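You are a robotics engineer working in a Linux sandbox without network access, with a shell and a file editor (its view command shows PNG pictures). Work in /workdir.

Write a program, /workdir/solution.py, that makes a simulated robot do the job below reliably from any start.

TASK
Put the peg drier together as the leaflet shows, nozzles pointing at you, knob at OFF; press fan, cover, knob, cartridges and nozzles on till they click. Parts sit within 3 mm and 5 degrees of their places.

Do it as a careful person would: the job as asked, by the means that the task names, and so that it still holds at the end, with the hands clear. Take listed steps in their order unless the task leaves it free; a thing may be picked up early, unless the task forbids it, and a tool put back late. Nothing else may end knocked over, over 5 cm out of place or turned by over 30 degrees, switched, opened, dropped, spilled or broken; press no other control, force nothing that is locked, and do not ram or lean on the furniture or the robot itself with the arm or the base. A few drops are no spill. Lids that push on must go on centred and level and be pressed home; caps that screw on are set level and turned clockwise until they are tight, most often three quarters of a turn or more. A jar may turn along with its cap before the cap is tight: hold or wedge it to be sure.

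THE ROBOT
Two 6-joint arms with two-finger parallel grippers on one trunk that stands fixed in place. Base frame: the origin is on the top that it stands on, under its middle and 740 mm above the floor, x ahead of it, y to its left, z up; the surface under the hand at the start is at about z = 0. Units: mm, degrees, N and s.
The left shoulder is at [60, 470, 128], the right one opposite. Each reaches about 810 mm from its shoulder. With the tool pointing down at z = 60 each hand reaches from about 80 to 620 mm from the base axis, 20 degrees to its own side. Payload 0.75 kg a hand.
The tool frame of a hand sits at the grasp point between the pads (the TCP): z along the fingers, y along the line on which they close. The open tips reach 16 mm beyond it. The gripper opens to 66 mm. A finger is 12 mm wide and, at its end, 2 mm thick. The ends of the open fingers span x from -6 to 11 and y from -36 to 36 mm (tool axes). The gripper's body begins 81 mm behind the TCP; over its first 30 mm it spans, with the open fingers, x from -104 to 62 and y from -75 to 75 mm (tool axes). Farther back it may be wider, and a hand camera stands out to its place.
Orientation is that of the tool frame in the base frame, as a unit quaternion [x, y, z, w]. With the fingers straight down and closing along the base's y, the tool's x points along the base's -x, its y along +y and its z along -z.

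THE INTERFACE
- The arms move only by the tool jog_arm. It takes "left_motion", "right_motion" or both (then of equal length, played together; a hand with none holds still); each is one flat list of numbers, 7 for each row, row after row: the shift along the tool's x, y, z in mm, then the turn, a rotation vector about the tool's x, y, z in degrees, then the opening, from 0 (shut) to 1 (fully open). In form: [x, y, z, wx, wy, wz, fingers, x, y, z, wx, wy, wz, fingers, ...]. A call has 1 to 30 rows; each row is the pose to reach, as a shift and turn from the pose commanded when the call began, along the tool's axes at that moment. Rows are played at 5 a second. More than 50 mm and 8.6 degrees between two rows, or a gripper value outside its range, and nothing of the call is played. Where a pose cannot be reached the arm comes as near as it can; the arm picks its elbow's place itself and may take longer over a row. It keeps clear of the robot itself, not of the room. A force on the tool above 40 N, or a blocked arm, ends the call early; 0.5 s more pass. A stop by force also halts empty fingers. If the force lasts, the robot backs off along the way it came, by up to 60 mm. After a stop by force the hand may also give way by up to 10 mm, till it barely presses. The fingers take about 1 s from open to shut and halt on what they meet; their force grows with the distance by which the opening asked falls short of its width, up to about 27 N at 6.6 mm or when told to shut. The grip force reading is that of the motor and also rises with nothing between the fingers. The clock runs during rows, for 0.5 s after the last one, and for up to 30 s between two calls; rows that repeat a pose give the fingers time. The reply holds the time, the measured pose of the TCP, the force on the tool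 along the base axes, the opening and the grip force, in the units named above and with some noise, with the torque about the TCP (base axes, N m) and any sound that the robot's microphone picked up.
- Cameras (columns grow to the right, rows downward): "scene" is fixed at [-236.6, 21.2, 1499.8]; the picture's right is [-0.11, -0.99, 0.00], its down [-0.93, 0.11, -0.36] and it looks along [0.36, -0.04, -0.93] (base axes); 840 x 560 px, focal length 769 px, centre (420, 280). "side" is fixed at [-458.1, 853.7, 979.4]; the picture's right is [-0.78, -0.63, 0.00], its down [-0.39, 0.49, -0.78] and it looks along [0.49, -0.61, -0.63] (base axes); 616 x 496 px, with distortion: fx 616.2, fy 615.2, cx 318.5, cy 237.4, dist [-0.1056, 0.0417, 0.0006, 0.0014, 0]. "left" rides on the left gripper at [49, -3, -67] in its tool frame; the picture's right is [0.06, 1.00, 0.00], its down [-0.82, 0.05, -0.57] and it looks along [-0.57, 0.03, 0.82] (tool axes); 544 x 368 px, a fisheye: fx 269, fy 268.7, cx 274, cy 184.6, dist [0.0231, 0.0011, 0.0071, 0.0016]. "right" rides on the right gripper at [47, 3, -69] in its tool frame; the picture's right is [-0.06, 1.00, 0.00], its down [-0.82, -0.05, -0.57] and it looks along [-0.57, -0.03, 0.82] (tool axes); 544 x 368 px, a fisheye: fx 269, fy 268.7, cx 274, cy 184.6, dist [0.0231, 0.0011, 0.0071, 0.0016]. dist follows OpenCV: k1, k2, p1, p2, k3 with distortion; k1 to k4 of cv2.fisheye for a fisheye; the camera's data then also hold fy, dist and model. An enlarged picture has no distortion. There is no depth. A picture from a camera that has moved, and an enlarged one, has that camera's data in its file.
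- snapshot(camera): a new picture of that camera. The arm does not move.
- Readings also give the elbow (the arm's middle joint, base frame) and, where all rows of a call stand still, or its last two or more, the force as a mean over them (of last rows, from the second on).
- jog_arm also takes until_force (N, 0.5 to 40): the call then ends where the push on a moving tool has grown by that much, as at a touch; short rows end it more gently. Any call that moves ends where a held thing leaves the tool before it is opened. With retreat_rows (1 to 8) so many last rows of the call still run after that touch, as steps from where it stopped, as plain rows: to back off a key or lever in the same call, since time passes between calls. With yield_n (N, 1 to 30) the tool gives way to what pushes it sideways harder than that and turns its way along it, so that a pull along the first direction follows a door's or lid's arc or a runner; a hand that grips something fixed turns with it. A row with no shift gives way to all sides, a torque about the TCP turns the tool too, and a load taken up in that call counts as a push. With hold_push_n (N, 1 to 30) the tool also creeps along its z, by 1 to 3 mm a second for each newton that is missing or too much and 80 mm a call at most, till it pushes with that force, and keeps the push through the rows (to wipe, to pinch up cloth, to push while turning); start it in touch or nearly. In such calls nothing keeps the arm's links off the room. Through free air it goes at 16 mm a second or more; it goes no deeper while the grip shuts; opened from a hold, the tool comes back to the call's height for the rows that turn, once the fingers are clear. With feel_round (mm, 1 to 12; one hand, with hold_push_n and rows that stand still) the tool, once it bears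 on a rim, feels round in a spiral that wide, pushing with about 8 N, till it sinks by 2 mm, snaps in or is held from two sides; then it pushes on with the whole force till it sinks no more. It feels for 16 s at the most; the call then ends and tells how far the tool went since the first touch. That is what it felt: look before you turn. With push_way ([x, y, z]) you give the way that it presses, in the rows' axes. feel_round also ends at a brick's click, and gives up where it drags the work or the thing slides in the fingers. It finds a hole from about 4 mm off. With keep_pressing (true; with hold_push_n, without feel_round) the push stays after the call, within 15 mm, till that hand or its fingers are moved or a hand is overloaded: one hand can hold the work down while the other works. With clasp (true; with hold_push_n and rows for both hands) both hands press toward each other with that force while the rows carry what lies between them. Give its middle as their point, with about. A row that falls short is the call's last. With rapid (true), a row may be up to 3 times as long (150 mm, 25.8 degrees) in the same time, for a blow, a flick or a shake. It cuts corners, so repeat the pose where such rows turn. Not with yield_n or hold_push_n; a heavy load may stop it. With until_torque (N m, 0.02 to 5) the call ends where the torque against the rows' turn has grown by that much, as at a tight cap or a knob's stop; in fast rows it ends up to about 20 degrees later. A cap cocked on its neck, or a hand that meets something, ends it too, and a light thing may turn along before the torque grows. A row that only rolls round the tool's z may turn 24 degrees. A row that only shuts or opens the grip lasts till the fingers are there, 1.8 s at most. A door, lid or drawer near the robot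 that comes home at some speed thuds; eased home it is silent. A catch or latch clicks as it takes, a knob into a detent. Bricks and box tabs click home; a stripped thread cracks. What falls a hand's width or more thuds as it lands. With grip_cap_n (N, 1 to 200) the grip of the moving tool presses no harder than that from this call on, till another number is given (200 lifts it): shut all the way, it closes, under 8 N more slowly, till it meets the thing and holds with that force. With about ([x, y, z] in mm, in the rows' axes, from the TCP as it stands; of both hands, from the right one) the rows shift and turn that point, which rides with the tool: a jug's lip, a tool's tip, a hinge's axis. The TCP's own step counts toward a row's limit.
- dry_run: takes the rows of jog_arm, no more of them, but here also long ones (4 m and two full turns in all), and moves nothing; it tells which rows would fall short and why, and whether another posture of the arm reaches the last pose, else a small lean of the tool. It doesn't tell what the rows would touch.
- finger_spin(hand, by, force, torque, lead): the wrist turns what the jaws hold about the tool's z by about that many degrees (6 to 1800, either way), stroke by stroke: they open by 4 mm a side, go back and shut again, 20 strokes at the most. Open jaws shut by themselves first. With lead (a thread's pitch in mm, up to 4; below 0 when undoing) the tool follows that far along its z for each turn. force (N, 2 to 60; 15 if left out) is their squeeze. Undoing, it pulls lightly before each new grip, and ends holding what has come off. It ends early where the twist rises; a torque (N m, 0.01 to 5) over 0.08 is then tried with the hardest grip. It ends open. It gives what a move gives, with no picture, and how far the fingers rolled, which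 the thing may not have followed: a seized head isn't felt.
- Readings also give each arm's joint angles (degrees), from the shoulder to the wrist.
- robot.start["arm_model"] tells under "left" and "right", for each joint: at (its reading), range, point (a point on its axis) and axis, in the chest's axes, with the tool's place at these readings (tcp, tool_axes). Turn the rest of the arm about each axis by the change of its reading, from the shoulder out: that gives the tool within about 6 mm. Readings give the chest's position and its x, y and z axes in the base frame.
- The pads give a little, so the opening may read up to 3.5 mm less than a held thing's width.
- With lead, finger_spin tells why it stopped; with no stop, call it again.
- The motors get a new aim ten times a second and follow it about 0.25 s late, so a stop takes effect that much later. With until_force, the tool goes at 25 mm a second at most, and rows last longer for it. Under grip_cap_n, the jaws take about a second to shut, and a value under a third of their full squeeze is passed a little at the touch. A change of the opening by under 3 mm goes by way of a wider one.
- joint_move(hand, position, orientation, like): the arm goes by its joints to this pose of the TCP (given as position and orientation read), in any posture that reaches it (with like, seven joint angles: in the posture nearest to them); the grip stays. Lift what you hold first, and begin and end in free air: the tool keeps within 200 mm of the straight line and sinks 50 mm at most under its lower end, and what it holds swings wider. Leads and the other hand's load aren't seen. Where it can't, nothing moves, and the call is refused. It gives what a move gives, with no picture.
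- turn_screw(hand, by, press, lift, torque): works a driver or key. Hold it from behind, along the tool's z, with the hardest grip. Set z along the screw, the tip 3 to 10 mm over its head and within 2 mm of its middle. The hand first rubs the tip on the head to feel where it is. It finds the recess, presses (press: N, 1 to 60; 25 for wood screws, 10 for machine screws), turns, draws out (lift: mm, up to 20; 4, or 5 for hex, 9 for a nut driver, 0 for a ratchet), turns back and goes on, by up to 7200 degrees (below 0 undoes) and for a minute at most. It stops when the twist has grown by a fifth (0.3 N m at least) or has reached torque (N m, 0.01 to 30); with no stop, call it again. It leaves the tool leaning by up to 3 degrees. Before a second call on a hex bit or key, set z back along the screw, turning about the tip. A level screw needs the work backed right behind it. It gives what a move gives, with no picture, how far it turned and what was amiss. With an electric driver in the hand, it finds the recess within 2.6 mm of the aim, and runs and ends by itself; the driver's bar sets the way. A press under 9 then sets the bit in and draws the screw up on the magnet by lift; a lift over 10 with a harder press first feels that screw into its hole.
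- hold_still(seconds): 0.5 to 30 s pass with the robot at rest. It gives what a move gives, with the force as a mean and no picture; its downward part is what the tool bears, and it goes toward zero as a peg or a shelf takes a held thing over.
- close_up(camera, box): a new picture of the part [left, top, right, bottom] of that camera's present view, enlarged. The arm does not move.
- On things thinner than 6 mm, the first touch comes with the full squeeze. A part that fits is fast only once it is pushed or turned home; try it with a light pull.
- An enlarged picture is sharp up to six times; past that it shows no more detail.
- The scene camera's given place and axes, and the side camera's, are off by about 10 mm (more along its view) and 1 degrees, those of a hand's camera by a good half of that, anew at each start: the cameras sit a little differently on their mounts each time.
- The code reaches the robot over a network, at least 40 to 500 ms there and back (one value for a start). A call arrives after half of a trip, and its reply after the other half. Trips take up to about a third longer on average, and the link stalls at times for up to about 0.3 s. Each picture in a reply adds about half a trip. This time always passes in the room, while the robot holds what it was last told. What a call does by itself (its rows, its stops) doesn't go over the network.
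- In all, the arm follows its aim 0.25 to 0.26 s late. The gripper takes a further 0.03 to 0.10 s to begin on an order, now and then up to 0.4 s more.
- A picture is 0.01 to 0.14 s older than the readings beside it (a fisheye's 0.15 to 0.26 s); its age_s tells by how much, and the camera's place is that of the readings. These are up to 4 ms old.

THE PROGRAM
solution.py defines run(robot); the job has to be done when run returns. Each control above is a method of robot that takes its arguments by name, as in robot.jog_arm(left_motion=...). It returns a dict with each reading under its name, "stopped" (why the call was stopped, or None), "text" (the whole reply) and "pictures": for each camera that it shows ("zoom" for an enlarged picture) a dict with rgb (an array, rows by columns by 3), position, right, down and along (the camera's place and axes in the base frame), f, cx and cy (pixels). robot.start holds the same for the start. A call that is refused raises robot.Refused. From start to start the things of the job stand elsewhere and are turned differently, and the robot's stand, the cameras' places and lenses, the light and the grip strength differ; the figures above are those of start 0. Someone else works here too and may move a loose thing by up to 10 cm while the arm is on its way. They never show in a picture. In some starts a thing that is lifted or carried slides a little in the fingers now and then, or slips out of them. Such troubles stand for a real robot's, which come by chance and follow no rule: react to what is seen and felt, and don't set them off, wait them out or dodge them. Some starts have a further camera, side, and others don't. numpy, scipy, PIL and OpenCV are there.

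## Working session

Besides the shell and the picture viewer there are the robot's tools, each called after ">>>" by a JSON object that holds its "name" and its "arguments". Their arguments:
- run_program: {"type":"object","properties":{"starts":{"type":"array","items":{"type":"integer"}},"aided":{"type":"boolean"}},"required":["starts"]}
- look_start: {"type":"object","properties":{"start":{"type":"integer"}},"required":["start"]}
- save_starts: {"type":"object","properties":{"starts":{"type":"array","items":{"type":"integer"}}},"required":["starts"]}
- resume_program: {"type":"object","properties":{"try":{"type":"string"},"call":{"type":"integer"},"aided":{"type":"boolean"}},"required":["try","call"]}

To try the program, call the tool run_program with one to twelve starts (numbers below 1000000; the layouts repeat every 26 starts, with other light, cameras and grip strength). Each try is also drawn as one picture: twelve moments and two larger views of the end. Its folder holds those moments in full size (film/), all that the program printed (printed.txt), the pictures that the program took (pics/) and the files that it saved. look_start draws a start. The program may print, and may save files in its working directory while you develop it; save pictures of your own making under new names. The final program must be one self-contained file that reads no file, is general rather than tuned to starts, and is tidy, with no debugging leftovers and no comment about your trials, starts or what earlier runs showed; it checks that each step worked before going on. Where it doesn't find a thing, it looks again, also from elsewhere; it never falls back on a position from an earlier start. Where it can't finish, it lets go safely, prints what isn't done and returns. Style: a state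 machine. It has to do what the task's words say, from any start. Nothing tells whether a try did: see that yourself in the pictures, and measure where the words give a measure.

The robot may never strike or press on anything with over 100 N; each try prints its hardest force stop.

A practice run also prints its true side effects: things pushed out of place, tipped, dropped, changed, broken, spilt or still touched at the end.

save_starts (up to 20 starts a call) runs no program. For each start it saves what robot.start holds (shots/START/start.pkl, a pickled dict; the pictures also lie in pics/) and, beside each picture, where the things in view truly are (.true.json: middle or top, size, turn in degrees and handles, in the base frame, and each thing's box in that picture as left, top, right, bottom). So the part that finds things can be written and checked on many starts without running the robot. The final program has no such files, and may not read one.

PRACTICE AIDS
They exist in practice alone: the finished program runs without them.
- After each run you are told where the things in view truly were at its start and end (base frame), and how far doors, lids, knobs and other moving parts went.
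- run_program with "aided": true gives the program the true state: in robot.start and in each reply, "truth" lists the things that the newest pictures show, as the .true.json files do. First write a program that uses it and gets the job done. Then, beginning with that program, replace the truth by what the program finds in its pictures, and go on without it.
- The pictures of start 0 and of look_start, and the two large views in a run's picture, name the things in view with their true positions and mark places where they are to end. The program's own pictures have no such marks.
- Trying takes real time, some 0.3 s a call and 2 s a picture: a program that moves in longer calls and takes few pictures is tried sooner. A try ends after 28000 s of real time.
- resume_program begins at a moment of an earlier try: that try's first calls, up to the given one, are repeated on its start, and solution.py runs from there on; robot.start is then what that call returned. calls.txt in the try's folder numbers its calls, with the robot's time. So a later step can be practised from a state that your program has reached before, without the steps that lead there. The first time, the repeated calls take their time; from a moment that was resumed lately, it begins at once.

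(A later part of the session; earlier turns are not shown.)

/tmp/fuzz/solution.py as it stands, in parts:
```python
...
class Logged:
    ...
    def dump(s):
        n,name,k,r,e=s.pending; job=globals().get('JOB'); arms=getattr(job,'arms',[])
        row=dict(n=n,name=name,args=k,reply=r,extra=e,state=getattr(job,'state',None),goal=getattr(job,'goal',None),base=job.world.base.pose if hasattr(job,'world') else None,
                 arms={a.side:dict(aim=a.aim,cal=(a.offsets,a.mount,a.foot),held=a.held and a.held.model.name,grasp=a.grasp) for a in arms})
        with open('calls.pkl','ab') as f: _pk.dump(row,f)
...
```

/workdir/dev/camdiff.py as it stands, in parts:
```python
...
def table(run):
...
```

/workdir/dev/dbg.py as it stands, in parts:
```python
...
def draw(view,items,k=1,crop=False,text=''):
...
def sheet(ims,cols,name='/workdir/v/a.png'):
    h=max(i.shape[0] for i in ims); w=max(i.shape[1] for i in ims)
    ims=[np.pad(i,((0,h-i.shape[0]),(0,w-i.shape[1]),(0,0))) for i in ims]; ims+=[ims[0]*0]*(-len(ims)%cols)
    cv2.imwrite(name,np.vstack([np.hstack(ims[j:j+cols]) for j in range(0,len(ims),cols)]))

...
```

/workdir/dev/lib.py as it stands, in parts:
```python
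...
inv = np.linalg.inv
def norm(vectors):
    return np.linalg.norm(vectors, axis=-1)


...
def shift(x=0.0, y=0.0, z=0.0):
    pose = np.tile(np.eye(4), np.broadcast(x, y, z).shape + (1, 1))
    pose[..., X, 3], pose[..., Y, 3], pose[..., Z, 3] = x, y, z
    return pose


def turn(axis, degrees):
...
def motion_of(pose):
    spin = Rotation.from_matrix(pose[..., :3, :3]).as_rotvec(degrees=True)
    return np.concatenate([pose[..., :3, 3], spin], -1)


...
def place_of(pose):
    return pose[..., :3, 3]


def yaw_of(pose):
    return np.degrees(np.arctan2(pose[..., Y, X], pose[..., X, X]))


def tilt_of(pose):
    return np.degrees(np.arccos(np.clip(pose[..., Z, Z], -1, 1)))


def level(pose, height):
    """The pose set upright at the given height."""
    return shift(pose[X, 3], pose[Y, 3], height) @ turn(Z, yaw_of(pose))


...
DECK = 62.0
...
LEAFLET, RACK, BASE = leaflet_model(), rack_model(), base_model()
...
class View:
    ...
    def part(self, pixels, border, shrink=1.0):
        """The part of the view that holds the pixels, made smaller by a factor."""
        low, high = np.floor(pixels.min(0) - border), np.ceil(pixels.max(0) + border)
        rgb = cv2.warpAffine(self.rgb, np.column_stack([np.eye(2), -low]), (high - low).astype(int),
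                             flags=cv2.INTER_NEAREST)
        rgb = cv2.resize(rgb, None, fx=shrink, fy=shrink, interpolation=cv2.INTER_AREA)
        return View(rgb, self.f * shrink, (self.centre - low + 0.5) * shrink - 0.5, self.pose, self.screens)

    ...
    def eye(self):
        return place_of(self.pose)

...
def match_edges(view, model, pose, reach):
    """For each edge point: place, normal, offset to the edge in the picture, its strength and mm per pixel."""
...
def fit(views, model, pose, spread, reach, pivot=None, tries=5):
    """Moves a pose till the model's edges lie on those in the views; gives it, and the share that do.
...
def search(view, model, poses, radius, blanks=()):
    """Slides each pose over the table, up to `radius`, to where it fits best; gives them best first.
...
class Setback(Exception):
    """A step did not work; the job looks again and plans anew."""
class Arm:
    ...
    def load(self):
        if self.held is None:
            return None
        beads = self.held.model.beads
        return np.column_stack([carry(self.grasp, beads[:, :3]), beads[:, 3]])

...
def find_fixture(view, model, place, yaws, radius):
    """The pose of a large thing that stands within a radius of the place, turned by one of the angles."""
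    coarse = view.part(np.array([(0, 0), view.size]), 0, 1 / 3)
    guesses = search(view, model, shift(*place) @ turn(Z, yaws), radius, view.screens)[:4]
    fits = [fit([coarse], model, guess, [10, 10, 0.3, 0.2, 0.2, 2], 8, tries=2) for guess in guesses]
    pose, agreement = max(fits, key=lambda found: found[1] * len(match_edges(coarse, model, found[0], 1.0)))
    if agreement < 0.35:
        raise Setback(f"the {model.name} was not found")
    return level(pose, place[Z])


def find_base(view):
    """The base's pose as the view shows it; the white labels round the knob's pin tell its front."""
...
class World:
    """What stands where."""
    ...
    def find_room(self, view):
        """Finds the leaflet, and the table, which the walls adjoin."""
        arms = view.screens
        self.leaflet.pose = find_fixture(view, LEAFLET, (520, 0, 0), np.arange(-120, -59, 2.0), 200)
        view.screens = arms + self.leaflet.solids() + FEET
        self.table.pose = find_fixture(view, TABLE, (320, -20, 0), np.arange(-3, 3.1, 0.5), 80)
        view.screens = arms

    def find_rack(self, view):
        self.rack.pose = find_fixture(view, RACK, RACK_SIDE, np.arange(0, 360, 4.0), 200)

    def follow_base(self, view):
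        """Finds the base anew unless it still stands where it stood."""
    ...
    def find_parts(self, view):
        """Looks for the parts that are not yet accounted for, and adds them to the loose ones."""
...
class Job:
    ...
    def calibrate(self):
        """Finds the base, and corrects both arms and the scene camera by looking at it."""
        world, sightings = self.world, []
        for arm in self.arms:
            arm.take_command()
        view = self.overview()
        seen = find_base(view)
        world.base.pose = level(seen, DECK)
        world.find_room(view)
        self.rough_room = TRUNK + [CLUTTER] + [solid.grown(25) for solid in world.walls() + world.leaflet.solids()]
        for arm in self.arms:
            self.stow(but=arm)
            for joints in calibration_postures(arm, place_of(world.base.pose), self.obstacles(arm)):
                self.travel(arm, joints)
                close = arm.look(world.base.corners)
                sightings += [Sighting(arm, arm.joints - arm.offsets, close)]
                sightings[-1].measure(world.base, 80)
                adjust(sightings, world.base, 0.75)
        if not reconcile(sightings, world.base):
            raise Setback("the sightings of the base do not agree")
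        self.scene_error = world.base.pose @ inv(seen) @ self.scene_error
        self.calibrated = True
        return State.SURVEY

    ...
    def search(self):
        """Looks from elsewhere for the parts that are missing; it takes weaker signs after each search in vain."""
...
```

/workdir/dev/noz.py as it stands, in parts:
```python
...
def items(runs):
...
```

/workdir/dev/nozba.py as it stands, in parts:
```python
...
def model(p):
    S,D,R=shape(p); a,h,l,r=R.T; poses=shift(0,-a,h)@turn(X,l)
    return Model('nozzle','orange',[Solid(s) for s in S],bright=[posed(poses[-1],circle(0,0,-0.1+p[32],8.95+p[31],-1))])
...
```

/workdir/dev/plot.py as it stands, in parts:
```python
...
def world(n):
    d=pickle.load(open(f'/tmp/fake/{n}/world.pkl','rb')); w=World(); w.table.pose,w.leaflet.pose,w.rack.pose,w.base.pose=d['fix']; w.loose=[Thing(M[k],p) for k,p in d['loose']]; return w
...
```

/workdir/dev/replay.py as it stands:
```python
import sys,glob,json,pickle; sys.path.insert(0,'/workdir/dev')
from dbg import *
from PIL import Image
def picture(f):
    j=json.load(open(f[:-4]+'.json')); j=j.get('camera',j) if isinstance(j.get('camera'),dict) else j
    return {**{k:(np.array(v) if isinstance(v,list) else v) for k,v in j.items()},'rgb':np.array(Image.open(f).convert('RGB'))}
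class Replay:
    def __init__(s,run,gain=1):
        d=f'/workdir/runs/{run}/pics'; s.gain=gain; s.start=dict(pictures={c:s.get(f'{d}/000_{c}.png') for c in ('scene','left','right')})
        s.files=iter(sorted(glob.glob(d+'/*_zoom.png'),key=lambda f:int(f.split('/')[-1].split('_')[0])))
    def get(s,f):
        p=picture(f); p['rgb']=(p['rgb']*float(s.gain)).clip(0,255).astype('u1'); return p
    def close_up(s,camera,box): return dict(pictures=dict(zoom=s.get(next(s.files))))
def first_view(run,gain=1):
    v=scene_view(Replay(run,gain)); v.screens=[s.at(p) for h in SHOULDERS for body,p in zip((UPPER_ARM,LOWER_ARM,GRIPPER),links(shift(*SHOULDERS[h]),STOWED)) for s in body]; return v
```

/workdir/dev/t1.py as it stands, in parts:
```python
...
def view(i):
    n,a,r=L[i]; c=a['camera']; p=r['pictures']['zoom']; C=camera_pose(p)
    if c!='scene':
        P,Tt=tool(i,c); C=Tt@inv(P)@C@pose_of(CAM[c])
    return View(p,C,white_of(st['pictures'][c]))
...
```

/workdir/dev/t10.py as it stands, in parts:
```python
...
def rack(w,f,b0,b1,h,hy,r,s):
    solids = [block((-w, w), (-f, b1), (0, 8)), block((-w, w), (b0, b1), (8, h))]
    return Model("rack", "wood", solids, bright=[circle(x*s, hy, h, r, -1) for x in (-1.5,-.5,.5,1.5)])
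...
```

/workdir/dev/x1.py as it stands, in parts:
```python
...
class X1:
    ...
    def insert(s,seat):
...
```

```bash
cd /workdir && ls -d runs/*_start16 runs/*_start19 2>/dev/null; for d in runs/*_start16 runs/*_start19; do echo $d; tail -3 $d/printed.txt; done; ls shots/16 shots/16/pics; cat > dev/y2.py <<'E'
import sys,time; sys.path.insert(0,'/workdir/dev')
from replay import *
v=first_view('034_start380')
seen=find_base(v); true=shift(395,-8,DECK)@turn(Z,-88)
print('seen',place_of(seen),motion_of(true@inv(seen)))
for name,err in (('raw',np.eye(4)),('levelled',level(seen,DECK)@inv(seen)),('true',true@inv(seen))):
    v=first_view('034_start380'); v.pose=err@v.pose
    coarse=v.part(np.array([(0,0),v.size]),0,1/3)
    print(name,v.eye)
    yaws=np.arange(-120,-59,2.0)
    gs=search(v,LEAFLET,shift(520,0,0)@turn(Z,yaws),200,v.screens)[:4]
    for g in gs:
        p,a=fit([coarse],LEAFLET,g,[10,10,.3,.2,.2,2],8,tries=2)
        print('  once ',place_of(g),round(yaw_of(g)),place_of(p),round(yaw_of(p),1),round(a,2))
    g=gs[0]
    for it in range(2):
        gs=search(v,LEAFLET,shift(*place_of(g))@turn(Z,yaws),50,v.screens)[:4]; g=gs[0]
        for g2 in gs:
            p,a=fit([coarse],LEAFLET,g2,[10,10,.3,.2,.2,2],8,tries=2)
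            p2,a2=fit([coarse],LEAFLET,g2,[10,10,10,1.5,1.5,2],12,tries=4)
            print('  again',it,place_of(g2),round(yaw_of(g2)),place_of(p),round(yaw_of(p),1),round(a,2),'| loose',place_of(p2),round(yaw_of(p2),1),round(tilt_of(p2),1),round(a2,2))
E
python dev/y2.py
```

```text
runs/016_start16
runs/016_start16
weak 2 0.36
misfit [0.62 0.72 0.85 0.39 0.71 0.52 0.85 1.75 1.26 0.59 0.93 1.01 1.03]
runs/*_start19
shots/16:
pics
start.pkl

shots/16/pics:
000_left.json
000_left.png
000_left.true.json
000_right.json
000_right.png
000_right.true.json
000_scene.json
000_scene.png
000_scene.true.json
000_side.json
000_side.png
000_side.true.json
seen [384.58 -26.73  41.68] [11.17 25.24 18.19  1.15 -0.41 -0.84]
raw [-75.7 -16.  651.4]
  once  [517.5 -67.5   0. ] -96 [517.12 -65.88  -0.02] -95.7 0.31
  once  [520. -65.   0.] -98 [520.16 -66.23  -0.02] -96.9 0.29
  once  [515. -70.   0.] -94 [513.63 -68.76   0.  ] -94.2 0.28
  once  [510.  -72.5   0. ] -92 [506.52 -79.91  -0.06] -91.4 0.32
  again 0 [505. -80.   0.] -92 [505.67 -81.84  -0.07] -91.1 0.36 | loose [514.19 -87.91 -18.98] -88.6 1.8 0.79
  again 0 [520. -85.   0.] -88 [518.62 -87.42  -0.06] -86.8 0.6 | loose [513.45 -88.01 -18.34] -88.2 1.5 0.78
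  again 0 [505. -80.   0.] -90 [505.45 -81.93  -0.08] -90.9 0.35 | loose [513.74 -87.98 -18.62] -88.4 1.6 0.78
  again 0 [517.5 -87.5   0. ] -86 [518.61 -87.5   -0.07] -86.8 0.6 | loose [512.64 -88.25 -17.77] -87.8 1.2 0.78
  again 1 [492.5 -82.5   0. ] -86 [491.06 -84.35  -0.17] -84.9 0.56 | loose [510.47 -89.08 -16.43] -86.7 0.6 0.79
  again 1 [490. -85.   0.] -84 [491.04 -84.41  -0.18] -84.8 0.57 | loose [509.04 -89.32 -15.28] -86.1 0.5 0.76
  again 1 [500.  -82.5   0. ] -90 [498.59 -82.43  -0.1 ] -89.4 0.36 | loose [513.64 -87.98 -18.53] -88.4 1.6 0.78
  again 1 [507.5 -80.    0. ] -92 [505.74 -81.84  -0.07] -91.1 0.36 | loose [514.18 -87.89 -18.96] -88.7 1.8 0.79
levelled [-79.94 -28.27 668.59]
  once  [523.1  -74.98   0.  ] -92 [515.45 -86.91   0.25] -88.3 0.79
  once  [528.2  -72.48   0.  ] -94 [526.14 -74.41  -0.05] -92.7 0.36
  once  [520.58 -75.     0.  ] -90 [515.37 -80.5    0.07] -88.0 0.49
  once  [515.54 -75.02   0.  ] -88 [515.13 -76.38   0.05] -88.0 0.5
  again 0 [517.72 -87.48   0.  ] -88 [515.24 -87.07   0.29] -88.1 0.79 | loose [514.38 -86.78   1.15] -88.5 0.6 0.79
  again 0 [517.85 -82.48   0.  ] -90 [515.34 -87.     0.28] -88.2 0.79 | loose [514.8  -86.7    0.81] -88.7 0.8 0.79
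  again 0 [512.67 -87.48   0.  ] -86 [515.01 -87.2    0.3 ] -88.0 0.79 | loose [513.78 -86.88   1.64] -88.2 0.3 0.78
  again 0 [522.9  -82.48   0.  ] -92 [515.48 -86.92   0.25] -88.3 0.79 | loose [515.19 -86.57   0.58] -89.0 1.0 0.79
  again 1 [517.72 -87.48   0.  ] -88 [515.24 -87.07   0.29] -88.1 0.79 | loose [514.38 -86.78   1.15] -88.5 0.6 0.79
  again 1 [512.6  -89.97   0.  ] -86 [515.02 -87.2    0.3 ] -88.0 0.79 | loose [513.77 -86.89   1.64] -88.2 0.3 0.78
  again 1 [520.31 -84.98   0.  ] -90 [515.35 -87.     0.27] -88.2 0.79 | loose [514.82 -86.7    0.8 ] -88.7 0.8 0.79
  again 1 [522.84 -84.98   0.  ] -92 [524.29 -85.6    0.01] -91.9 0.48 | loose [515.15 -86.57   0.61] -89.0 0.9 0.79
true [-69.49  -2.67 668.59]
  once  [530.19 -60.15   0.  ] -92 [524.92 -70.14   0.27] -89.1 0.79
  once  [532.71 -60.17   0.  ] -94 [525.04 -70.07   0.24] -89.2 0.79
  once  [527.57 -62.62   0.  ] -90 [524.81 -70.21   0.28] -89.0 0.79
  once  [535.33 -57.7    0.  ] -96 [525.22 -69.99   0.22] -89.2 0.79
  again 0 [527.36 -67.6    0.  ] -90 [524.82 -70.21   0.28] -89.0 0.79 | loose [524.16 -69.94   0.91] -89.5 0.7 0.79
  again 0 [524.73 -70.06   0.  ] -88 [524.66 -70.31   0.3 ] -88.9 0.79 | loose [523.68 -70.01   1.31] -89.2 0.5 0.78
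  again 0 [529.98 -65.14   0.  ] -92 [524.92 -70.16   0.26] -89.1 0.79 | loose [524.53 -69.81   0.69] -89.7 0.9 0.79
  again 0 [522.1  -72.52   0.  ] -86 [524.45 -70.45   0.31] -88.8 0.79 | loose [523.04 -70.12   1.83] -88.9 0.2 0.78
  again 1 [524.63 -72.56   0.  ] -88 [524.66 -70.32   0.3 ] -88.9 0.79 | loose [523.63 -70.     1.37] -89.2 0.5 0.78
  again 1 [527.36 -67.6    0.  ] -90 [524.82 -70.21   0.28] -89.0 0.79 | loose [524.16 -69.94   0.91] -89.5 0.7 0.79
  again 1 [522.1  -72.52   0.  ] -86 [524.45 -70.45   0.31] -88.8 0.79 | loose [523.03 -70.12   1.83] -88.9 0.2 0.78
  again 1 [529.88 -67.64   0.  ] -92 [524.93 -70.16   0.27] -89.1 0.79 | loose [524.5  -69.82   0.7 ] -89.7 0.9 0.79tail: cannot open 'runs/*_start19/printed.txt' for reading: No such file or directory
```

```bash
cd /workdir && nproc && rm -rf /tmp/src_before_034 && cp -r src /tmp/src_before_034 && cp dev/lib.py /tmp/lib_old.py && cat dev/ed.py && python - <<'E'
import sys; sys.path.insert(0,'/workdir/dev')
from ed import sub
import os; os.chdir('/workdir')
s=open('src/e_survey.py').read()
a='''    guesses = search(view, model, shift(*place) @ turn(Z, yaws), radius, view.screens)[:4]
    fits = [fit([coarse], model, guess, [10, 10, 0.3, 0.2, 0.2, 2], 8, tries=2) for guess in guesses]
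    pose, agreement = max(fits, key=lambda found: found[1] * len(match_edges(coarse, model, found[0], 1.0)))
    if agreement < 0.35:
        raise Setback(f"the {model.name} was not found")
    return level(pose, place[Z])
'''
b='''    guesses = search(view, model, shift(*place) @ turn(Z, yaws), radius, view.screens)[:4]
    guesses += search(view, model, shift(*place_of(guesses[0])) @ turn(Z, yaws), 25, view.screens)[:2]
    for spread in ([10, 10, 0.3, 0.2, 0.2, 2], [10, 10, 10, 1.5, 1.5, 2]):
        fits = [fit([coarse], model, guess, spread, 8, tries=2) for guess in guesses]
        pose, agreement = max(fits, key=lambda found: found[1] * len(match_edges(coarse, model, found[0], 1.0)))
        if agreement > 0.35:
            return level(pose, place[Z])
    raise Setback(f"the {model.name} was not found")
'''
assert s.count(a)==1; open('src/e_survey.py','w').write(s.replace(a,b))
s=open('src/h_job.py').read()
a='''        world.base.pose = level(seen, DECK)
        world.find_room(view)
'''
b='''        world.base.pose = level(seen, DECK)
        view.pose = world.base.pose @ inv(seen) @ view.pose
        world.find_room(view)
'''
assert s.count(a)==1; open('src/h_job.py','w').write(s.replace(a,b))
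E
python build.py && md5sum solution.py && cat > dev/y3.py <<'E'
"""old against new fixture search on every recorded first scene view"""
import sys,os,glob,time,importlib.util; os.environ['OMP_NUM_THREADS']=os.environ['OPENBLAS_NUM_THREADS']='1'
sys.path.insert(0,'/workdir/dev')
from replay import *
import lib, multiprocessing as mp
cv2.setNumThreads(1)
def old_fixture(view, model, place, yaws, radius):
    coarse = view.part(np.array([(0, 0), view.size]), 0, 1 / 3)
    guesses = search(view, model, shift(*place) @ turn(Z, yaws), radius, view.screens)[:4]
    fits = [fit([coarse], model, guess, [10, 10, 0.3, 0.2, 0.2, 2], 8, tries=2) for guess in guesses]
    pose, agreement = max(fits, key=lambda found: found[1] * len(match_edges(coarse, model, found[0], 1.0)))
    return level(pose, place[Z])
new_fixture=lib.find_fixture
def one(run):
    out={}
    for name,fx in (('old',old_fixture),('new',new_fixture)):
        try: v=first_view(run)
        except Exception as e: return run,None
        rec=[]
        def wrapped(view,model,*a):
            t=time.process_time(); p=fx(view,model,*a); t=time.process_time()-t
            ag=fit([view.part(np.array([(0,0),view.size]),0,1/3)],model,p,[10,10,.3,.2,.2,2],3,tries=1)[1]
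            rec.append([p[0,3],p[1,3],yaw_of(p),ag,t]); return p
        lib.find_fixture=wrapped; w=World()
        try:
            seen=find_base(v)
            if name=='new': v.pose=level(seen,DECK)@inv(seen)@v.pose
            w.find_room(v); w.find_rack(v)
        except Setback as e: rec+=[[np.nan]*5]*(4-len(rec))
        out[name]=np.array(rec); out['z']=v.eye[2]
    return run,out
runs={}
for d in sorted(glob.glob('/workdir/runs/0[23]*_start*')):
    if int(d.split('/')[-1][:3])>=22 and glob.glob(d+'/pics/*_zoom.png'): runs[d.split('start')[-1]]=d.split('/')[-1]
with mp.Pool(int(sys.argv[1])) as P: res=dict(P.map(one,list(runs.values()),1))
pickle.dump(res,open('/tmp/y3.pkl','wb'))
E
time python dev/y3.py $(nproc)
```

```text
2
def sub(f,a,b,n=1):
    f='/workdir/'+f
    s=open(f).read(); assert s.count(a)>=1,(f,a); assert n==0 or s.count(a)==n,(f,a,s.count(a)); open(f,'w').write(s.replace(a,b))
9eeeb3643e617027f817a679d7a589f1  solution.py
real	5m28.353s
user	10m23.020s
sys	0m15.851s
```

```bash
cd /workdir && python - <<'E'
import pickle,numpy as np
np.set_printoptions(precision=2,suppress=True,linewidth=200)
r={k:v for k,v in pickle.load(open('/tmp/y3.pkl','rb')).items() if v}
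print(len(r))
names=['base','leaflet','table','rack']
for i,n in enumerate(names):
    o=np.array([v['old'][i] for v in r.values()]); w=np.array([v['new'][i] for v in r.values()]); ks=list(r)
    print(n,'old pct',np.nanpercentile(o[:,3],[0,5,25,50]),'new',np.nanpercentile(w[:,3],[0,5,25,50]),'nan',np.isnan(w[:,3]).sum(),'time',np.nanmean(o[:,4]).round(2),np.nanmean(w[:,4]).round(2))
    d=np.hypot(*(o-w)[:,:2].T); dy=np.abs((o[:,2]-w[:,2]+90)%180-90)
    for k,a,b,dd,yy in zip(ks,o,w,d,dy):
        if not(dd<25 and yy<3 and b[3]>.45): print('   ',k,round(r[k]['z']),a[:4],b[:4])
E
```

```text
91
base old pct [0.46 0.6  0.78 0.84] new [0.46 0.6  0.78 0.84] nan 0 time 0.47 0.64
leaflet old pct [0.36 0.68 0.79 0.9 ] new [0.56 0.86 0.93 0.99] nan 0 time 0.48 0.72
    034_start380 669 [506.52 -79.91 -91.43   0.36] [515.45 -86.91 -88.27   0.79]
table old pct [0.46 0.52 0.57 0.66] new [0.52 0.55 0.72 0.84] nan 0 time 0.31 0.49
    034_start376 1127 [304.78 -28.65   2.39   0.55] [327.72 -42.54   2.12   0.95]
    034_start380 669 [299.22 -59.48   0.94   0.53] [333.78 -65.6    0.21   0.95]
rack old pct [0.55 0.7  0.85 0.91] new [0.54 0.81 0.91 0.95] nan 0 time 0.89 1.27
```

```bash
cd /workdir && cat > dev/y4.py <<'E'
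import sys,time,re; sys.path.insert(0,'/workdir/dev')
from replay import *
v=first_view('034_start380')
seen=find_base(v); true=shift(395,-8,DECK)@turn(Z,-88)
v.pose=true@inv(seen)@v.pose
w=World(); w.base.pose=true; w.follow_base(v); w.find_room(v); w.find_rack(v)
print(place_of(w.base.pose),place_of(w.leaflet.pose),place_of(w.table.pose),yaw_of(w.table.pose),place_of(w.rack.pose),yaw_of(w.rack.pose))
t=time.time(); w.find_parts(v); print(time.time()-t, w.complete)
T=dict(filter=[(159,313,13)],tray=[(506,231,8),(353,404,8)],tube=[(235,-548,82),(219,-158,82),(651,-351,82),(231,-286,82)],fan=[(226,-64,16)],cover=[(286,222,13)],knob=[(302,-261,10)],cartridge=[(401,-572,20),(303,-510,20)],nozzle=[(370,-277,51),(370,-332,51),(370,-396,51)])
for th in w.loose:
    d=min((th.middle-np.array(p) for p in T[th.model.name]),key=lambda d:norm(d))
    print(th.model.name,th.middle,round(yaw_of(th.pose)),th.upright,d)
sheet([cv2.resize(draw(v,[(t.model,t.pose) for t in w.loose+[w.base,w.rack,w.leaflet,w.table]])[250:1500,300:2200],None,fx=.7,fy=.7,interpolation=cv2.INTER_AREA)],1)
E
python dev/y4.py
```

```text
[395.  -8.  62.] [525.22 -69.99   0.  ] [343.63 -46.22   0.  ] -0.6255468423900621 [ 418.77 -367.65    0.  ] -90.15858286031145
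12.86586594581604 True
tray [507.32 228.12   8.24] 89 True [ 1.32 -2.88  0.24]
tray [356.67 402.45   8.55] 24 True [ 3.67 -1.55  0.55]
cover [288.87 223.45  12.32] 0 True [ 2.87  1.45 -0.68]
cartridge [ 397.83 -578.21   20.06] 61 True [-3.17 -6.21  0.06]
cartridge [ 298.61 -513.88   20.06] 59 True [-4.39 -3.88  0.06]
fan [225.65 -62.42  16.08] 0 True [-0.35  1.58  0.08]
nozzle [ 425.37 -465.22   50.64] 100 True [ 55.37 -69.22  -0.36]
nozzle [ 368.7  -334.42   50.75] -106 True [-1.3  -2.42 -0.25]
nozzle [ 368.13 -399.66   50.66] -84 True [-1.87 -3.66 -0.34]
nozzle [ 369.   -278.53   50.72] -79 True [-1.   -1.53 -0.28]
knob [ 301.19 -261.93   10.01] -37 True [-0.81 -0.93  0.01]
tube [ 653.03 -358.17   81.38] 0 True [ 2.03 -7.17 -0.62]
tube [ 230.27 -552.01   81.34] 0 True [-4.73 -4.01 -0.66]
tube [ 229.03 -285.37   81.34] 0 True [-1.97  0.63 -0.66]
tube [ 218.79 -155.79   81.35] 0 True [-0.21  2.21 -0.65]
filter [162.26 314.92  13.02] 0 True [3.26 1.92 0.02]
```

```bash
cd /workdir && cat src/d_arm.py
```

```text
# ---------------------------------------------------------------- the arms

SHOULDERS = {"left": (60, 470, 128), "right": (60, -470, 128)}
SENSES = {"left": (-1, 1, 1, -1, 1, -1), "right": (1, 1, 1, 1, 1, 1)}
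ELBOW, FOREARM, HAND = (59.55, 0, 300), 300.0, 199.8
LOWEST = np.array([-110, -70, 20, -150, 10, -168.0])
HIGHEST = np.array([110, 66, 160, 150, 120, 168.0])
STOWED = np.array([0, -12, 38, 0, 30, 0.0])
SWUNG_IN = {"left": np.array([-60, 25, 30, 0, 20, 0.0]), "right": np.array([60, 25, 30, 0, 20, 0.0])}
FRICTION = np.array([0.11, 0.05, 0.1, 0.14, 0.19, 0.12])
FRICTION_PER_LOAD = np.array([0, 0.72, 0.5, 0, 0.3, 0])
LEAST_REVERSAL = np.array([0.06, 0.3, 0.3, 0.25, 0.25, 0.2])
STIFFNESS = np.array([1100, 6900, 5900, 1200, 1300, 1000.0])
FULL_OPENING = 66.0
PAD = 10.0
PAD_POINT = np.array([0, 0, PAD])

FINGER = np.array([[16, -2, 8, 0, 2], [-42, -24, 24, 5, 27], [-56, -29, 27, 7, 27], [-74, -21, 18, 7, 27.0]])
UPPER_ARM = [block((-25, 25), (-25, 25), (130, 315))]
LOWER_ARM = [block((-45, 45), (-48, 48), (-30, 100)), block((-28, 28), (-28, 28), (90, 180)),
             block((-45, 45), (-48, 48), (170, 330))]
GRIPPER = [block((-22, 28), (-76, 76), (-105, -72)), block((-40, 14), (-24, 24), (-135, -85)),
           block((-118, -62), (-23, 23), (-138, -93)), block((-65, -40), (-15, 15), (-135, -110)),
           block((38, 64), (-16, 16), (-98, -72)), block((-35, 35), (-40, 40), (-220, -135))]
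LINK_BEADS = [np.vstack([solid.beads() for solid in link]) + [0, 0, 0, 4] for link in (UPPER_ARM, LOWER_ARM, GRIPPER)]


def finger_points(opening, way):
    """Points on the surface of one finger; FINGER holds its sections as z, x from, x to, y from, y to."""
    heights = np.array([16, 10, 2, -8, -19, -30, -42, -56, -74])
    sections = np.array([np.interp(-heights, -FINGER[:, 0], column) for column in FINGER.T]).T
    return np.array([(x, way * (opening / 2 + y), z) for z, x0, x1, y0, y1 in sections
                     for x in (x0, (x0 + x1) / 2, x1) for y in (y0, y1)])


def hand_beads(opening):
    points = np.vstack([finger_points(opening, way) for way in (-1, 1)])
    return np.vstack([LINK_BEADS[2], np.column_stack([points, np.zeros(len(points))])])


def links(foot, joints):
    """The poses of upper arm, forearm and tool."""
    waist, shoulder, elbow, roll, pitch, spin = np.moveaxis(joints, -1, 0)
    upper = foot @ turn(Z, waist) @ turn(Y, shoulder)
    lower = upper @ shift(*ELBOW) @ turn(Y, elbow)
    return upper, lower, lower @ shift(z=FOREARM) @ turn(Z, roll) @ turn(Y, pitch) @ turn(Z, spin) @ shift(z=HAND)


def solve(foot, tool):
    """The joint angles for tool poses; not a number where the arm is too short."""
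    tool = inv(foot) @ tool
    x, y, z = np.moveaxis(place_of(tool) - HAND * tool[..., :3, Z], -1, 0)
    upper, crook, out = norm(np.array(ELBOW)), np.arctan2(ELBOW[X], ELBOW[Z]), np.hypot(x, y)
    cosine = (out ** 2 + z ** 2 - upper ** 2 - FOREARM ** 2) / (2 * upper * FOREARM)
    bend = np.arccos(np.where(np.abs(cosine) < 1.01, cosine.clip(-1, 1), np.nan))
    lean = np.arctan2(out, z) - np.arctan2(FOREARM * np.sin(bend), upper + FOREARM * np.cos(bend))
    waist, shoulder, elbow = np.degrees([np.arctan2(y, x), lean - crook, bend + crook])
    wrist = turn(Y, -shoulder - elbow) @ turn(Z, -waist) @ tool
    roll, spin = np.arctan2(wrist[..., Y, Z], wrist[..., X, Z]), np.arctan2(wrist[..., Z, Y], -wrist[..., Z, X])
    return np.stack([waist, shoulder, elbow, np.degrees(roll), tilt_of(wrist), np.degrees(spin)], -1)


def slack(joints):
    """How far the joints are from a limit, or the wrist from the waist's axis; negative if not allowed."""
    wrist_out = np.sin(np.radians(joints[..., 1] + 11)) + np.sin(np.radians(joints[..., 1] + joints[..., 2]))
    room = np.minimum(np.minimum(joints - LOWEST, HIGHEST - joints).min(-1), 100 * (wrist_out - 0.3))
    return np.nan_to_num(room, nan=-99.0)


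def sag_of(joints):
    """How far gravity pulls each joint past its command."""
    shoulder, elbow, roll, pitch = np.radians(joints[1:5])
    upper, lower = np.sin(shoulder + 0.2), np.sin(shoulder + elbow)
    hand = lower * np.cos(pitch) + np.cos(shoulder + elbow) * np.sin(pitch) * np.cos(roll)
    return np.array([0, 0.655 * upper + 0.635 * lower + 0.05 * hand, 0.52 * lower + 0.06 * hand, 0, 0.25 * hand, 0])


def sweep(turns):
    """About how far any point of the arm moves at the most when the joints turn by these angles."""
    return np.radians(np.abs(turns)) @ [500, 500, 400, 180, 200, 100]


def between(start, end, spacing):
    return np.linspace(start, end, 2 + int(sweep(end - start) / spacing))


class Setback(Exception):
    """A step did not work; the job looks again and plans anew."""


class Arm:
    """One arm with its gripper and camera.

    `reading`, `aim` and commands are in the robot's own terms; `joints` and `tool` are corrected by the
    calibration, which is `foot`, `offsets` and `mount`. Straight moves stop short of the solids in `bounds`.
    """

    def __init__(self, robot, side):
        self.robot, self.side = robot, side
        self.nominal = self.foot = shift(*SHOULDERS[side])
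        self.offsets, self.mount = np.zeros(6), np.eye(4)
        self.held, self.grasp, self.grip, self.bounds = None, None, 1.0, []
        self.ways, self.bias, self.clicked = np.zeros(6), np.zeros(6), False
        self.note(robot.start)
        self.aim = self.reading
        self.lens = robot.start["pictures"][side]
        self.white, self.bracket = white_of(self.lens), inv(self.reading) @ camera_pose(self.lens)

    def note(self, reply):
        self.reading = shift(*reply[f"{self.side}_position"])
        self.reading[:3, :3] = Rotation.from_quat(reply[f"{self.side}_orientation"]).as_matrix()
        self.opening = reply[f"{self.side}_opening"]
        for sound in re.findall(r"\b(snap|click|pop)\b", reply["text"]):
            self.clicked = sound != "pop"

    def solve(self, tool):
        return solve(self.foot, tool)

    def tool_at(self, joints):
        return links(self.foot, joints)[2]

    @property
    def joints(self):
        return solve(self.nominal, self.reading) + self.offsets

    @property
    def command(self):
        return solve(self.nominal, self.aim) + self.offsets

    @property
    def tool(self):
        return self.tool_at(self.joints)

    @property
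    def camera(self):
        """The camera's pose in the tool frame."""
        return self.bracket @ self.mount

    @property
    def carried(self):
        """The held part, where it is now."""
        return Thing(self.held.model, self.tool @ self.grasp)

    def slopes(self, point):
        """How a point of the tool moves with each joint, in mm a degree."""
        places = carry(self.tool_at(self.joints + 0.01 * np.eye(7, 6)), [point])[:, 0]
        return (places[:6] - places[6]).T / 0.01

    def fingers(self):
        return [Solid(finger_points(self.opening, way)).at(self.tool) for way in (-1, 1)]

    def solids(self, joints=None):
        poses = links(self.foot, self.joints if joints is None else joints)
        fingers = [Solid(finger_points(self.opening, way)) for way in (-1, 1)]
        bodies = UPPER_ARM, LOWER_ARM, GRIPPER + fingers
        return [solid.at(pose) for body, pose in zip(bodies, poses) for solid in body]

    def gaps(self, joints, solids, opening=None, load=None, limit=30):
        """The room round the arm in each of the postures, with the beads of a load given in the tool frame."""
        hand = hand_beads(self.opening if opening is None else opening)
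        beads = [*LINK_BEADS[:2], hand if load is None else np.vstack([hand, load])]
        centres = np.concatenate([carry(pose, b[:, :3]) for pose, b in zip(links(self.foot, joints), beads)], -2)
        return clearance(centres, np.concatenate([b[:, 3] for b in beads]), solids, limit)

    def load(self):
        if self.held is None:
            return None
        beads = self.held.model.beads
        return np.column_stack([carry(self.grasp, beads[:, :3]), beads[:, 3]])

    def pixels(self, points):
        """Where the hand's camera shows points that are given in the tool frame."""
        local = carry(inv(self.camera), points)
        angles = np.arctan2(norm(local[:, :2]), local[:, Z])[:, None]
        return unit(local[:, :2]) * angles * self.lens["f"] + [self.lens["cx"], self.lens["cy"]]

    def sees(self, points, solids):
        """Which points the hand's camera sees past the solids; both are given in the tool frame."""
        pixels, size = self.pixels(points), np.array(self.lens["rgb"].shape[1::-1])
        hidden = np.any([solid.hides(place_of(self.camera), points, 2) for solid in solids], 0)
        return ((pixels > 15) & (pixels < size - 15)).all(1) & ~hidden

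    def look(self, points):
        """An enlarged picture that holds the given points, taken once the arm has come to rest."""
        self.note(self.robot.hold_still(seconds=0.5))
        picture = close_up(self.robot, self.side, self.pixels(carry(inv(self.tool), points)))
        view = View.of(picture, self.tool @ self.camera, self.white)
        view.screens = self.fingers()
        return view

    def rows(self, commands):
        """The rows of a call that commands these postures."""
        poses = links(self.nominal, np.asarray(commands) - self.offsets)[2]
        return poses, np.column_stack([motion_of(inv(self.aim) @ poses), np.full(len(poses), self.grip)])

    def jog(self, commands):
        jog_together({self: commands})

    def take_aim(self, command):
        """Gives a command outright; jogs count from the commanded pose, which the readings do not tell."""
        aim = links(self.nominal, command - self.offsets)[2]
        place, turned = place_of(aim).tolist(), Rotation.from_matrix(aim[:3, :3]).as_quat().tolist()
        like = np.insert((command - self.offsets) * SENSES[self.side], 2, 0).tolist()
        with suppress(self.robot.Refused):
            self.note(self.robot.joint_move(hand=self.side, position=place, orientation=turned, like=like))
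            self.aim, self.bias = aim, np.zeros(6)

    def take_command(self):
        """Gives the first command; an elbow that is nearly straight, or past it, is bent the usual way."""
        self.take_aim(self.command + max(35 - self.command[2], 0) * np.array([0, -0.7, 1, 0, -0.3, 0]))

    def settle(self):
        """Takes back any push, leaving the tool where it is."""
        self.bias = np.zeros(6)
        self.take_aim(self.command_for(self.joints, 0))

    def command_for(self, joints, ways, torques=0.0):
        """The command that takes the joints to a posture along these ways, against gravity, friction and torques."""
        load = torques / STIFFNESS - sag_of(joints)
        return joints + self.bias + load + ways * (FRICTION + FRICTION_PER_LOAD * np.abs(load))

    def learn(self, before):
        """Corrects the commands' bias by what the joints did in a move through free air."""
        surplus = self.command - self.command_for(self.joints, self.ways)
        telling = ((self.joints - before) * self.ways > 0.2) | (surplus * self.ways > 0)
        self.bias += 0.7 * telling * surplus.clip(-0.7, 0.7)

    def play(self, commands):
        """Plays commanded postures, adding rows where a step is too long for one."""
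        rows = [self.command]
        for end in commands:
            tools = self.tool_at(np.linspace(rows[-1], end, 11))
            steps = 10 * motion_of(inv(tools[:-1]) @ tools[1:])
            count = 1 + int(max(norm(steps[:, :3]).max() / 47, norm(steps[:, 3:]).max() / 8.2))
            rows += list(np.linspace(rows[-1], end, count + 1)[1:])
        rows = np.array(rows[1:])
        while len(rows):
            count = np.sum(np.maximum.accumulate(norm(self.rows(rows[:30])[1][:, 3:6])) < 165)
            self.jog(rows[:count])
            rows = rows[count:]

    def follow(self, path):
        """Takes the joints through the postures in free air."""
        commands, before = [], self.joints
        for last, joints in zip([before, *path], path):
            self.ways = np.where(np.abs(joints - last) > 0.1, np.sign(joints - last), self.ways)
            commands += [self.command_for(joints, self.ways)]
        self.play(commands)
        self.learn(before)
        if norm(motion_of(inv(self.tool_at(path[-1])) @ self.tool) * [1, 1, 1, 3, 3, 3]) > 45:
            raise Setback(f"the {self.side} arm did not get where it was sent")

    def line(self, goal, step=15.0, least=1.0):
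        """Moves the tool straight toward the goal, by `step` mm a row; there must be room for the least share."""
        start = self.tool
        motion = motion_of(inv(start) @ goal)
        count = 1 + int(max(norm(motion[:3]), 4 * norm(motion[3:])) / step)
        path = self.solve(start @ pose_of(motion * np.linspace(0, 1, count + 1)[:, None]))
        gaps = self.gaps(np.nan_to_num(path), self.bounds)
        free = np.cumprod((slack(path) > -4)[1:] & (gaps[1:] > min(gaps[0] - 1, -4)))
        if free.mean() < least:
            raise Setback(f"the {self.side} arm has no room for a straight move")
        self.follow(path[1:1 + free.sum()])

    def reachable(self, tool):
        """The posture for a pose of the tool that is close by."""
        joints = self.solve(tool)
        if not np.abs(joints - self.joints).max() < 45:
            raise Setback(f"the {self.side} arm cannot reach its aim")
        return joints

    def glide(self, command, point, step):
        """Changes the command evenly, by `step` mm a row at a point of the tool."""
        count = 1 + int(norm(self.slopes(point) @ (command - self.command)) / step)
        self.play(np.linspace(self.command, command, count + 1)[1:])

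    def ease(self, goal, point):
        """A short move in free air that puts a point of the tool in its place, sparing the joints small reversals."""
        joints, slopes = self.joints, self.slopes(point)
        steps = self.reachable(goal) - joints
        idle = np.abs(steps) < np.where(np.sign(steps) == self.ways, 0.03, LEAST_REVERSAL)
        missing, free = slopes @ (steps * idle), slopes * ~idle
        steps = steps * ~idle + np.linalg.solve(free.T @ free + np.eye(6), free.T @ missing)
        self.ways = np.where(idle, self.ways, np.sign(steps))
        self.glide(np.where(idle, self.command, self.command_for(joints + steps, self.ways)), point, 6)
        self.learn(joints)

    def miss(self, goal, point):
        """How far a point of the tool is from where it would be at the goal."""
        return (carry(self.tool, [point]) - carry(goal, [point]))[0]

    def home_in(self, goal, point, way, tolerance):
        """Nears the goal along the way in ever shorter steps, till a point of the tool is on the line to it."""
        for distance in (11, 7, 5, 3.5, 2.5):
            self.ease(shift(*-distance * way) @ goal, point)
            if distance <= 7 and norm(np.cross(self.miss(goal, point), way)) < tolerance:
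                break

    def lower(self, depth):
        """Shifts the command straight down."""
        self.glide(self.reachable(shift(z=-depth) @ self.tool_at(self.command)), np.zeros(3), 2.5)

    def press(self, goal, point, force):
        """Commands what it takes to bear straight down at a point of the tool, with the tool at the goal."""
        torques = -force * np.degrees(self.slopes(point)[Z])
        loaded = np.abs(torques) > 30 * abs(force)
        self.ways = np.where(loaded, np.sign(torques), self.ways)
        self.glide(self.command_for(self.reachable(goal), loaded * self.ways, torques), point, 3)

    def drag(self, goal, force):
        """The commands that take the tool to a goal close by while the pads bear with a force."""
        joints = self.reachable(goal)
        self.ways = np.where(np.abs(joints - self.joints) > 0.1, np.sign(joints - self.joints), 0)
        command = self.command_for(joints, self.ways, np.degrees(force @ self.slopes(PAD_POINT)))
        return np.linspace(self.command, command, 4)[1:]

    def route(self, goal, solids):
        """The shortest way to a posture, over a few in between; it may be narrow only near its ends."""
        start, load = self.joints, self.load()
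        ends = np.array([start, goal])
        end_gaps = self.gaps(ends, solids, load=load) - 2
        lifts = [end - [0, lift, 0, 0, 0, 0] for end in (start, goal) for lift in (8, 18, 35)]
        random = np.random.default_rng(0)
        for count, widening, room in ((0, 0.15, 22), (40, 0.15, 22), (120, 0.07, 16), (160, 0.03, 10), (200, 0, 6)):
            shares = random.uniform(-0.25, 1.25, size=(count, 6)).clip(0, 1)
            shares[::3] = random.integers(2, size=(len(shares[::3]), 1))
            strays = random.normal(size=(count, 6)) * [15, 15, 20, 15, 20, 15] - [0, 15, 10, 0, 0, 0]
            mixes = start + shares * (goal - start) + strays * random.uniform(0.3, 1.1, size=(count, 1))
            stops = np.vstack([lifts, mixes])
            stops = np.vstack([start, goal, stops[(self.gaps(stops, solids, load=load) > 10) & (slack(stops) > 0)]])
            lengths, checked = norm((stops[:, None] - stops) * [1, 1, 1, 0.5, 0.5, 0.3]) + 10, set()
            for _ in range(200):
                total, before = dijkstra(lengths, indices=0, return_predecessors=True)
                if np.isinf(total[1]):
                    break
                order = [1]
                while order[0] != 0:
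                    order.insert(0, before[order[0]])
                for a, b in set(zip(order, order[1:])) - checked:
                    way = between(stops[a], stops[b], 20)
                    need = (end_gaps + widening * sweep(way[:, None] - ends)).min(1).clip(None, room)
                    if (self.gaps(way, solids, load=load) < need).any():
                        lengths[a, b] = lengths[b, a] = 0
                        break
                    checked.add((a, b))
                else:
                    return stops[order]
        raise Setback(f"no clear way for the {self.side} arm")

    def travel(self, goal, solids):
        """Moves to a posture by a clear way, starting and stopping gently."""
        if slack(goal) < -4:
            raise Setback(f"the {self.side} arm cannot reach its aim")
        stops = self.route(goal, solids)
        dense = np.vstack([between(a, b, 8) for a, b in zip(stops, stops[1:])])
        poses = self.tool_at(dense)
        steps = motion_of(inv(poses[:-1]) @ poses[1:])
        paces = np.maximum(norm(steps[:, :3]) / 36, norm(steps[:, 3:]) / 7)
        clock = np.append(0, np.maximum(paces, np.abs(np.diff(dense, axis=0)).max(1) / 9).cumsum())
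        count = int(clock[-1]) + 3
        speeds = np.minimum(1, np.minimum(np.arange(1, count + 1), np.arange(count, 0, -1)) / 3)
        times = speeds.cumsum() / speeds.sum() * clock[-1]
        self.bias = np.zeros(6)
        self.follow(np.array([np.interp(times, clock, column) for column in dense.T]).T)
        if np.abs(self.bias).max() > 0.45:
            self.take_aim(self.command)

    def back_off(self, solids):
        """Draws the hand out of a tight place, straight up or along the fingers."""
        options = np.array([shift(z=50) @ self.tool] + ([] if self.held else [self.tool @ shift(z=-50)]))
        options = options[slack(self.solve(options)) > -4]
        gap, *gaps = self.gaps(np.vstack([self.joints, self.solve(options)]), solids, load=self.load())
        if gap < min(12, max(gaps, default=-np.inf) + 2):
            self.line(options[np.argmax(gaps)], 8)

        self.grip = float(np.clip(opening / FULL_OPENING, 0, 1))
        self.jog([self.command] * 2)


def jog_together(commands):
    """Plays commanded postures for one arm, or as many for each of both, in one call."""
    plans = {arm: arm.rows(postures) for arm, postures in commands.items()}
    motions = {f"{arm.side}_motion": rows.ravel().round(3).tolist() for arm, (_, rows) in plans.items()}
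    reply = next(iter(plans)).robot.jog_arm(**motions)
    for arm, (poses, _) in plans.items():
        arm.note(reply)
        arm.aim, arm.bias = (arm.reading, np.zeros(6)) if reply["stopped"] else (poses[-1], arm.bias)
    if reply["stopped"]:
        raise Setback(reply["stopped"])
    if "out of reach" in reply["text"]:
        raise Setback("a pose was out of reach")


def close_up(robot, camera, pixels):
    """An enlarged picture of the part of a camera's view that holds the given pixels."""
    size = np.array(robot.start["pictures"][camera]["rgb"].shape[1::-1])
    low, high = pixels.min(0).clip(0, size - 60), pixels.max(0).clip(60, size)
    spare = np.maximum(60 - (high - low), 0) / 2
    box = np.append(low - spare, high + spare).round().astype(int).tolist()
    return robot.close_up(camera=camera, box=box)["pictures"]["zoom"]


def scene_view(robot, scale=0.8):
    """Enlarged pictures of the table from the scene camera, joined into one that looks straight down."""
    wide = robot.start["pictures"]["scene"]
    camera = View.of(wide, camera_pose(wide), white_of(wide))
    space = block((-130, 780), (-680, 640), (0, 170)).corners
    ground = np.array([camera.point_at(pixel, 0) for pixel in camera.pixels(space)])
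    left, far, size = ground[:, Y].max(), ground[:, X].max(), (np.ptp(ground, axis=0)[[Y, X]] / scale).astype(int)
    grid = np.mgrid[:size[1], :size[0]].astype(np.float32) * scale
    spots = camera.pixels(np.dstack([far - grid[0], left - grid[1], 0 * grid[0]]))
    pixels = camera.pixels(space).clip(0, camera.size)
    zoom = np.clip(camera.depths(np.array([300, 0, 0])) / camera.f / scale, 1.5, 3.5)
    counts = np.ceil(np.ptp(pixels, axis=0) / camera.size * zoom - 0.2).astype(int)
    cuts = [np.linspace(low, high, count + 1) for low, high, count in zip(pixels.min(0), pixels.max(0), counts)]
    rgb = sample(wide["rgb"], spots) * 0
    for (x0, x1), (y0, y1) in product(*(zip(cut, cut[1:]) for cut in cuts)):
        inside = cv2.inRange(spots, (x0 - 0.5, y0 - 0.5), (x1 - 0.5, y1 - 0.5)) > 0
        if inside.mean() > 0.002:
            tile = close_up(robot, "scene", np.array([(x0 - 3, y0 - 3), (x1 + 3, y1 + 3)]))
            within = (spots[inside] - camera.centre) * tile["f"] / camera.f + [tile["cx"] - 0.5, tile["cy"] - 0.5]
            full = np.zeros_like(spots)
            full[inside] = within
            rgb[inside] = sample(tile["rgb"], full)[inside]
    picture = {"rgb": rgb, "known": rgb.any(2, keepdims=True), "f": camera.eye[Z] / scale,
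               "cx": (left - camera.eye[Y]) / scale + 0.5, "cy": (far - camera.eye[X]) / scale + 0.5}
    return View.of(picture, shift(*camera.eye) @ turn(Z, -90) @ turn(X, 180), white_of(wide))
```

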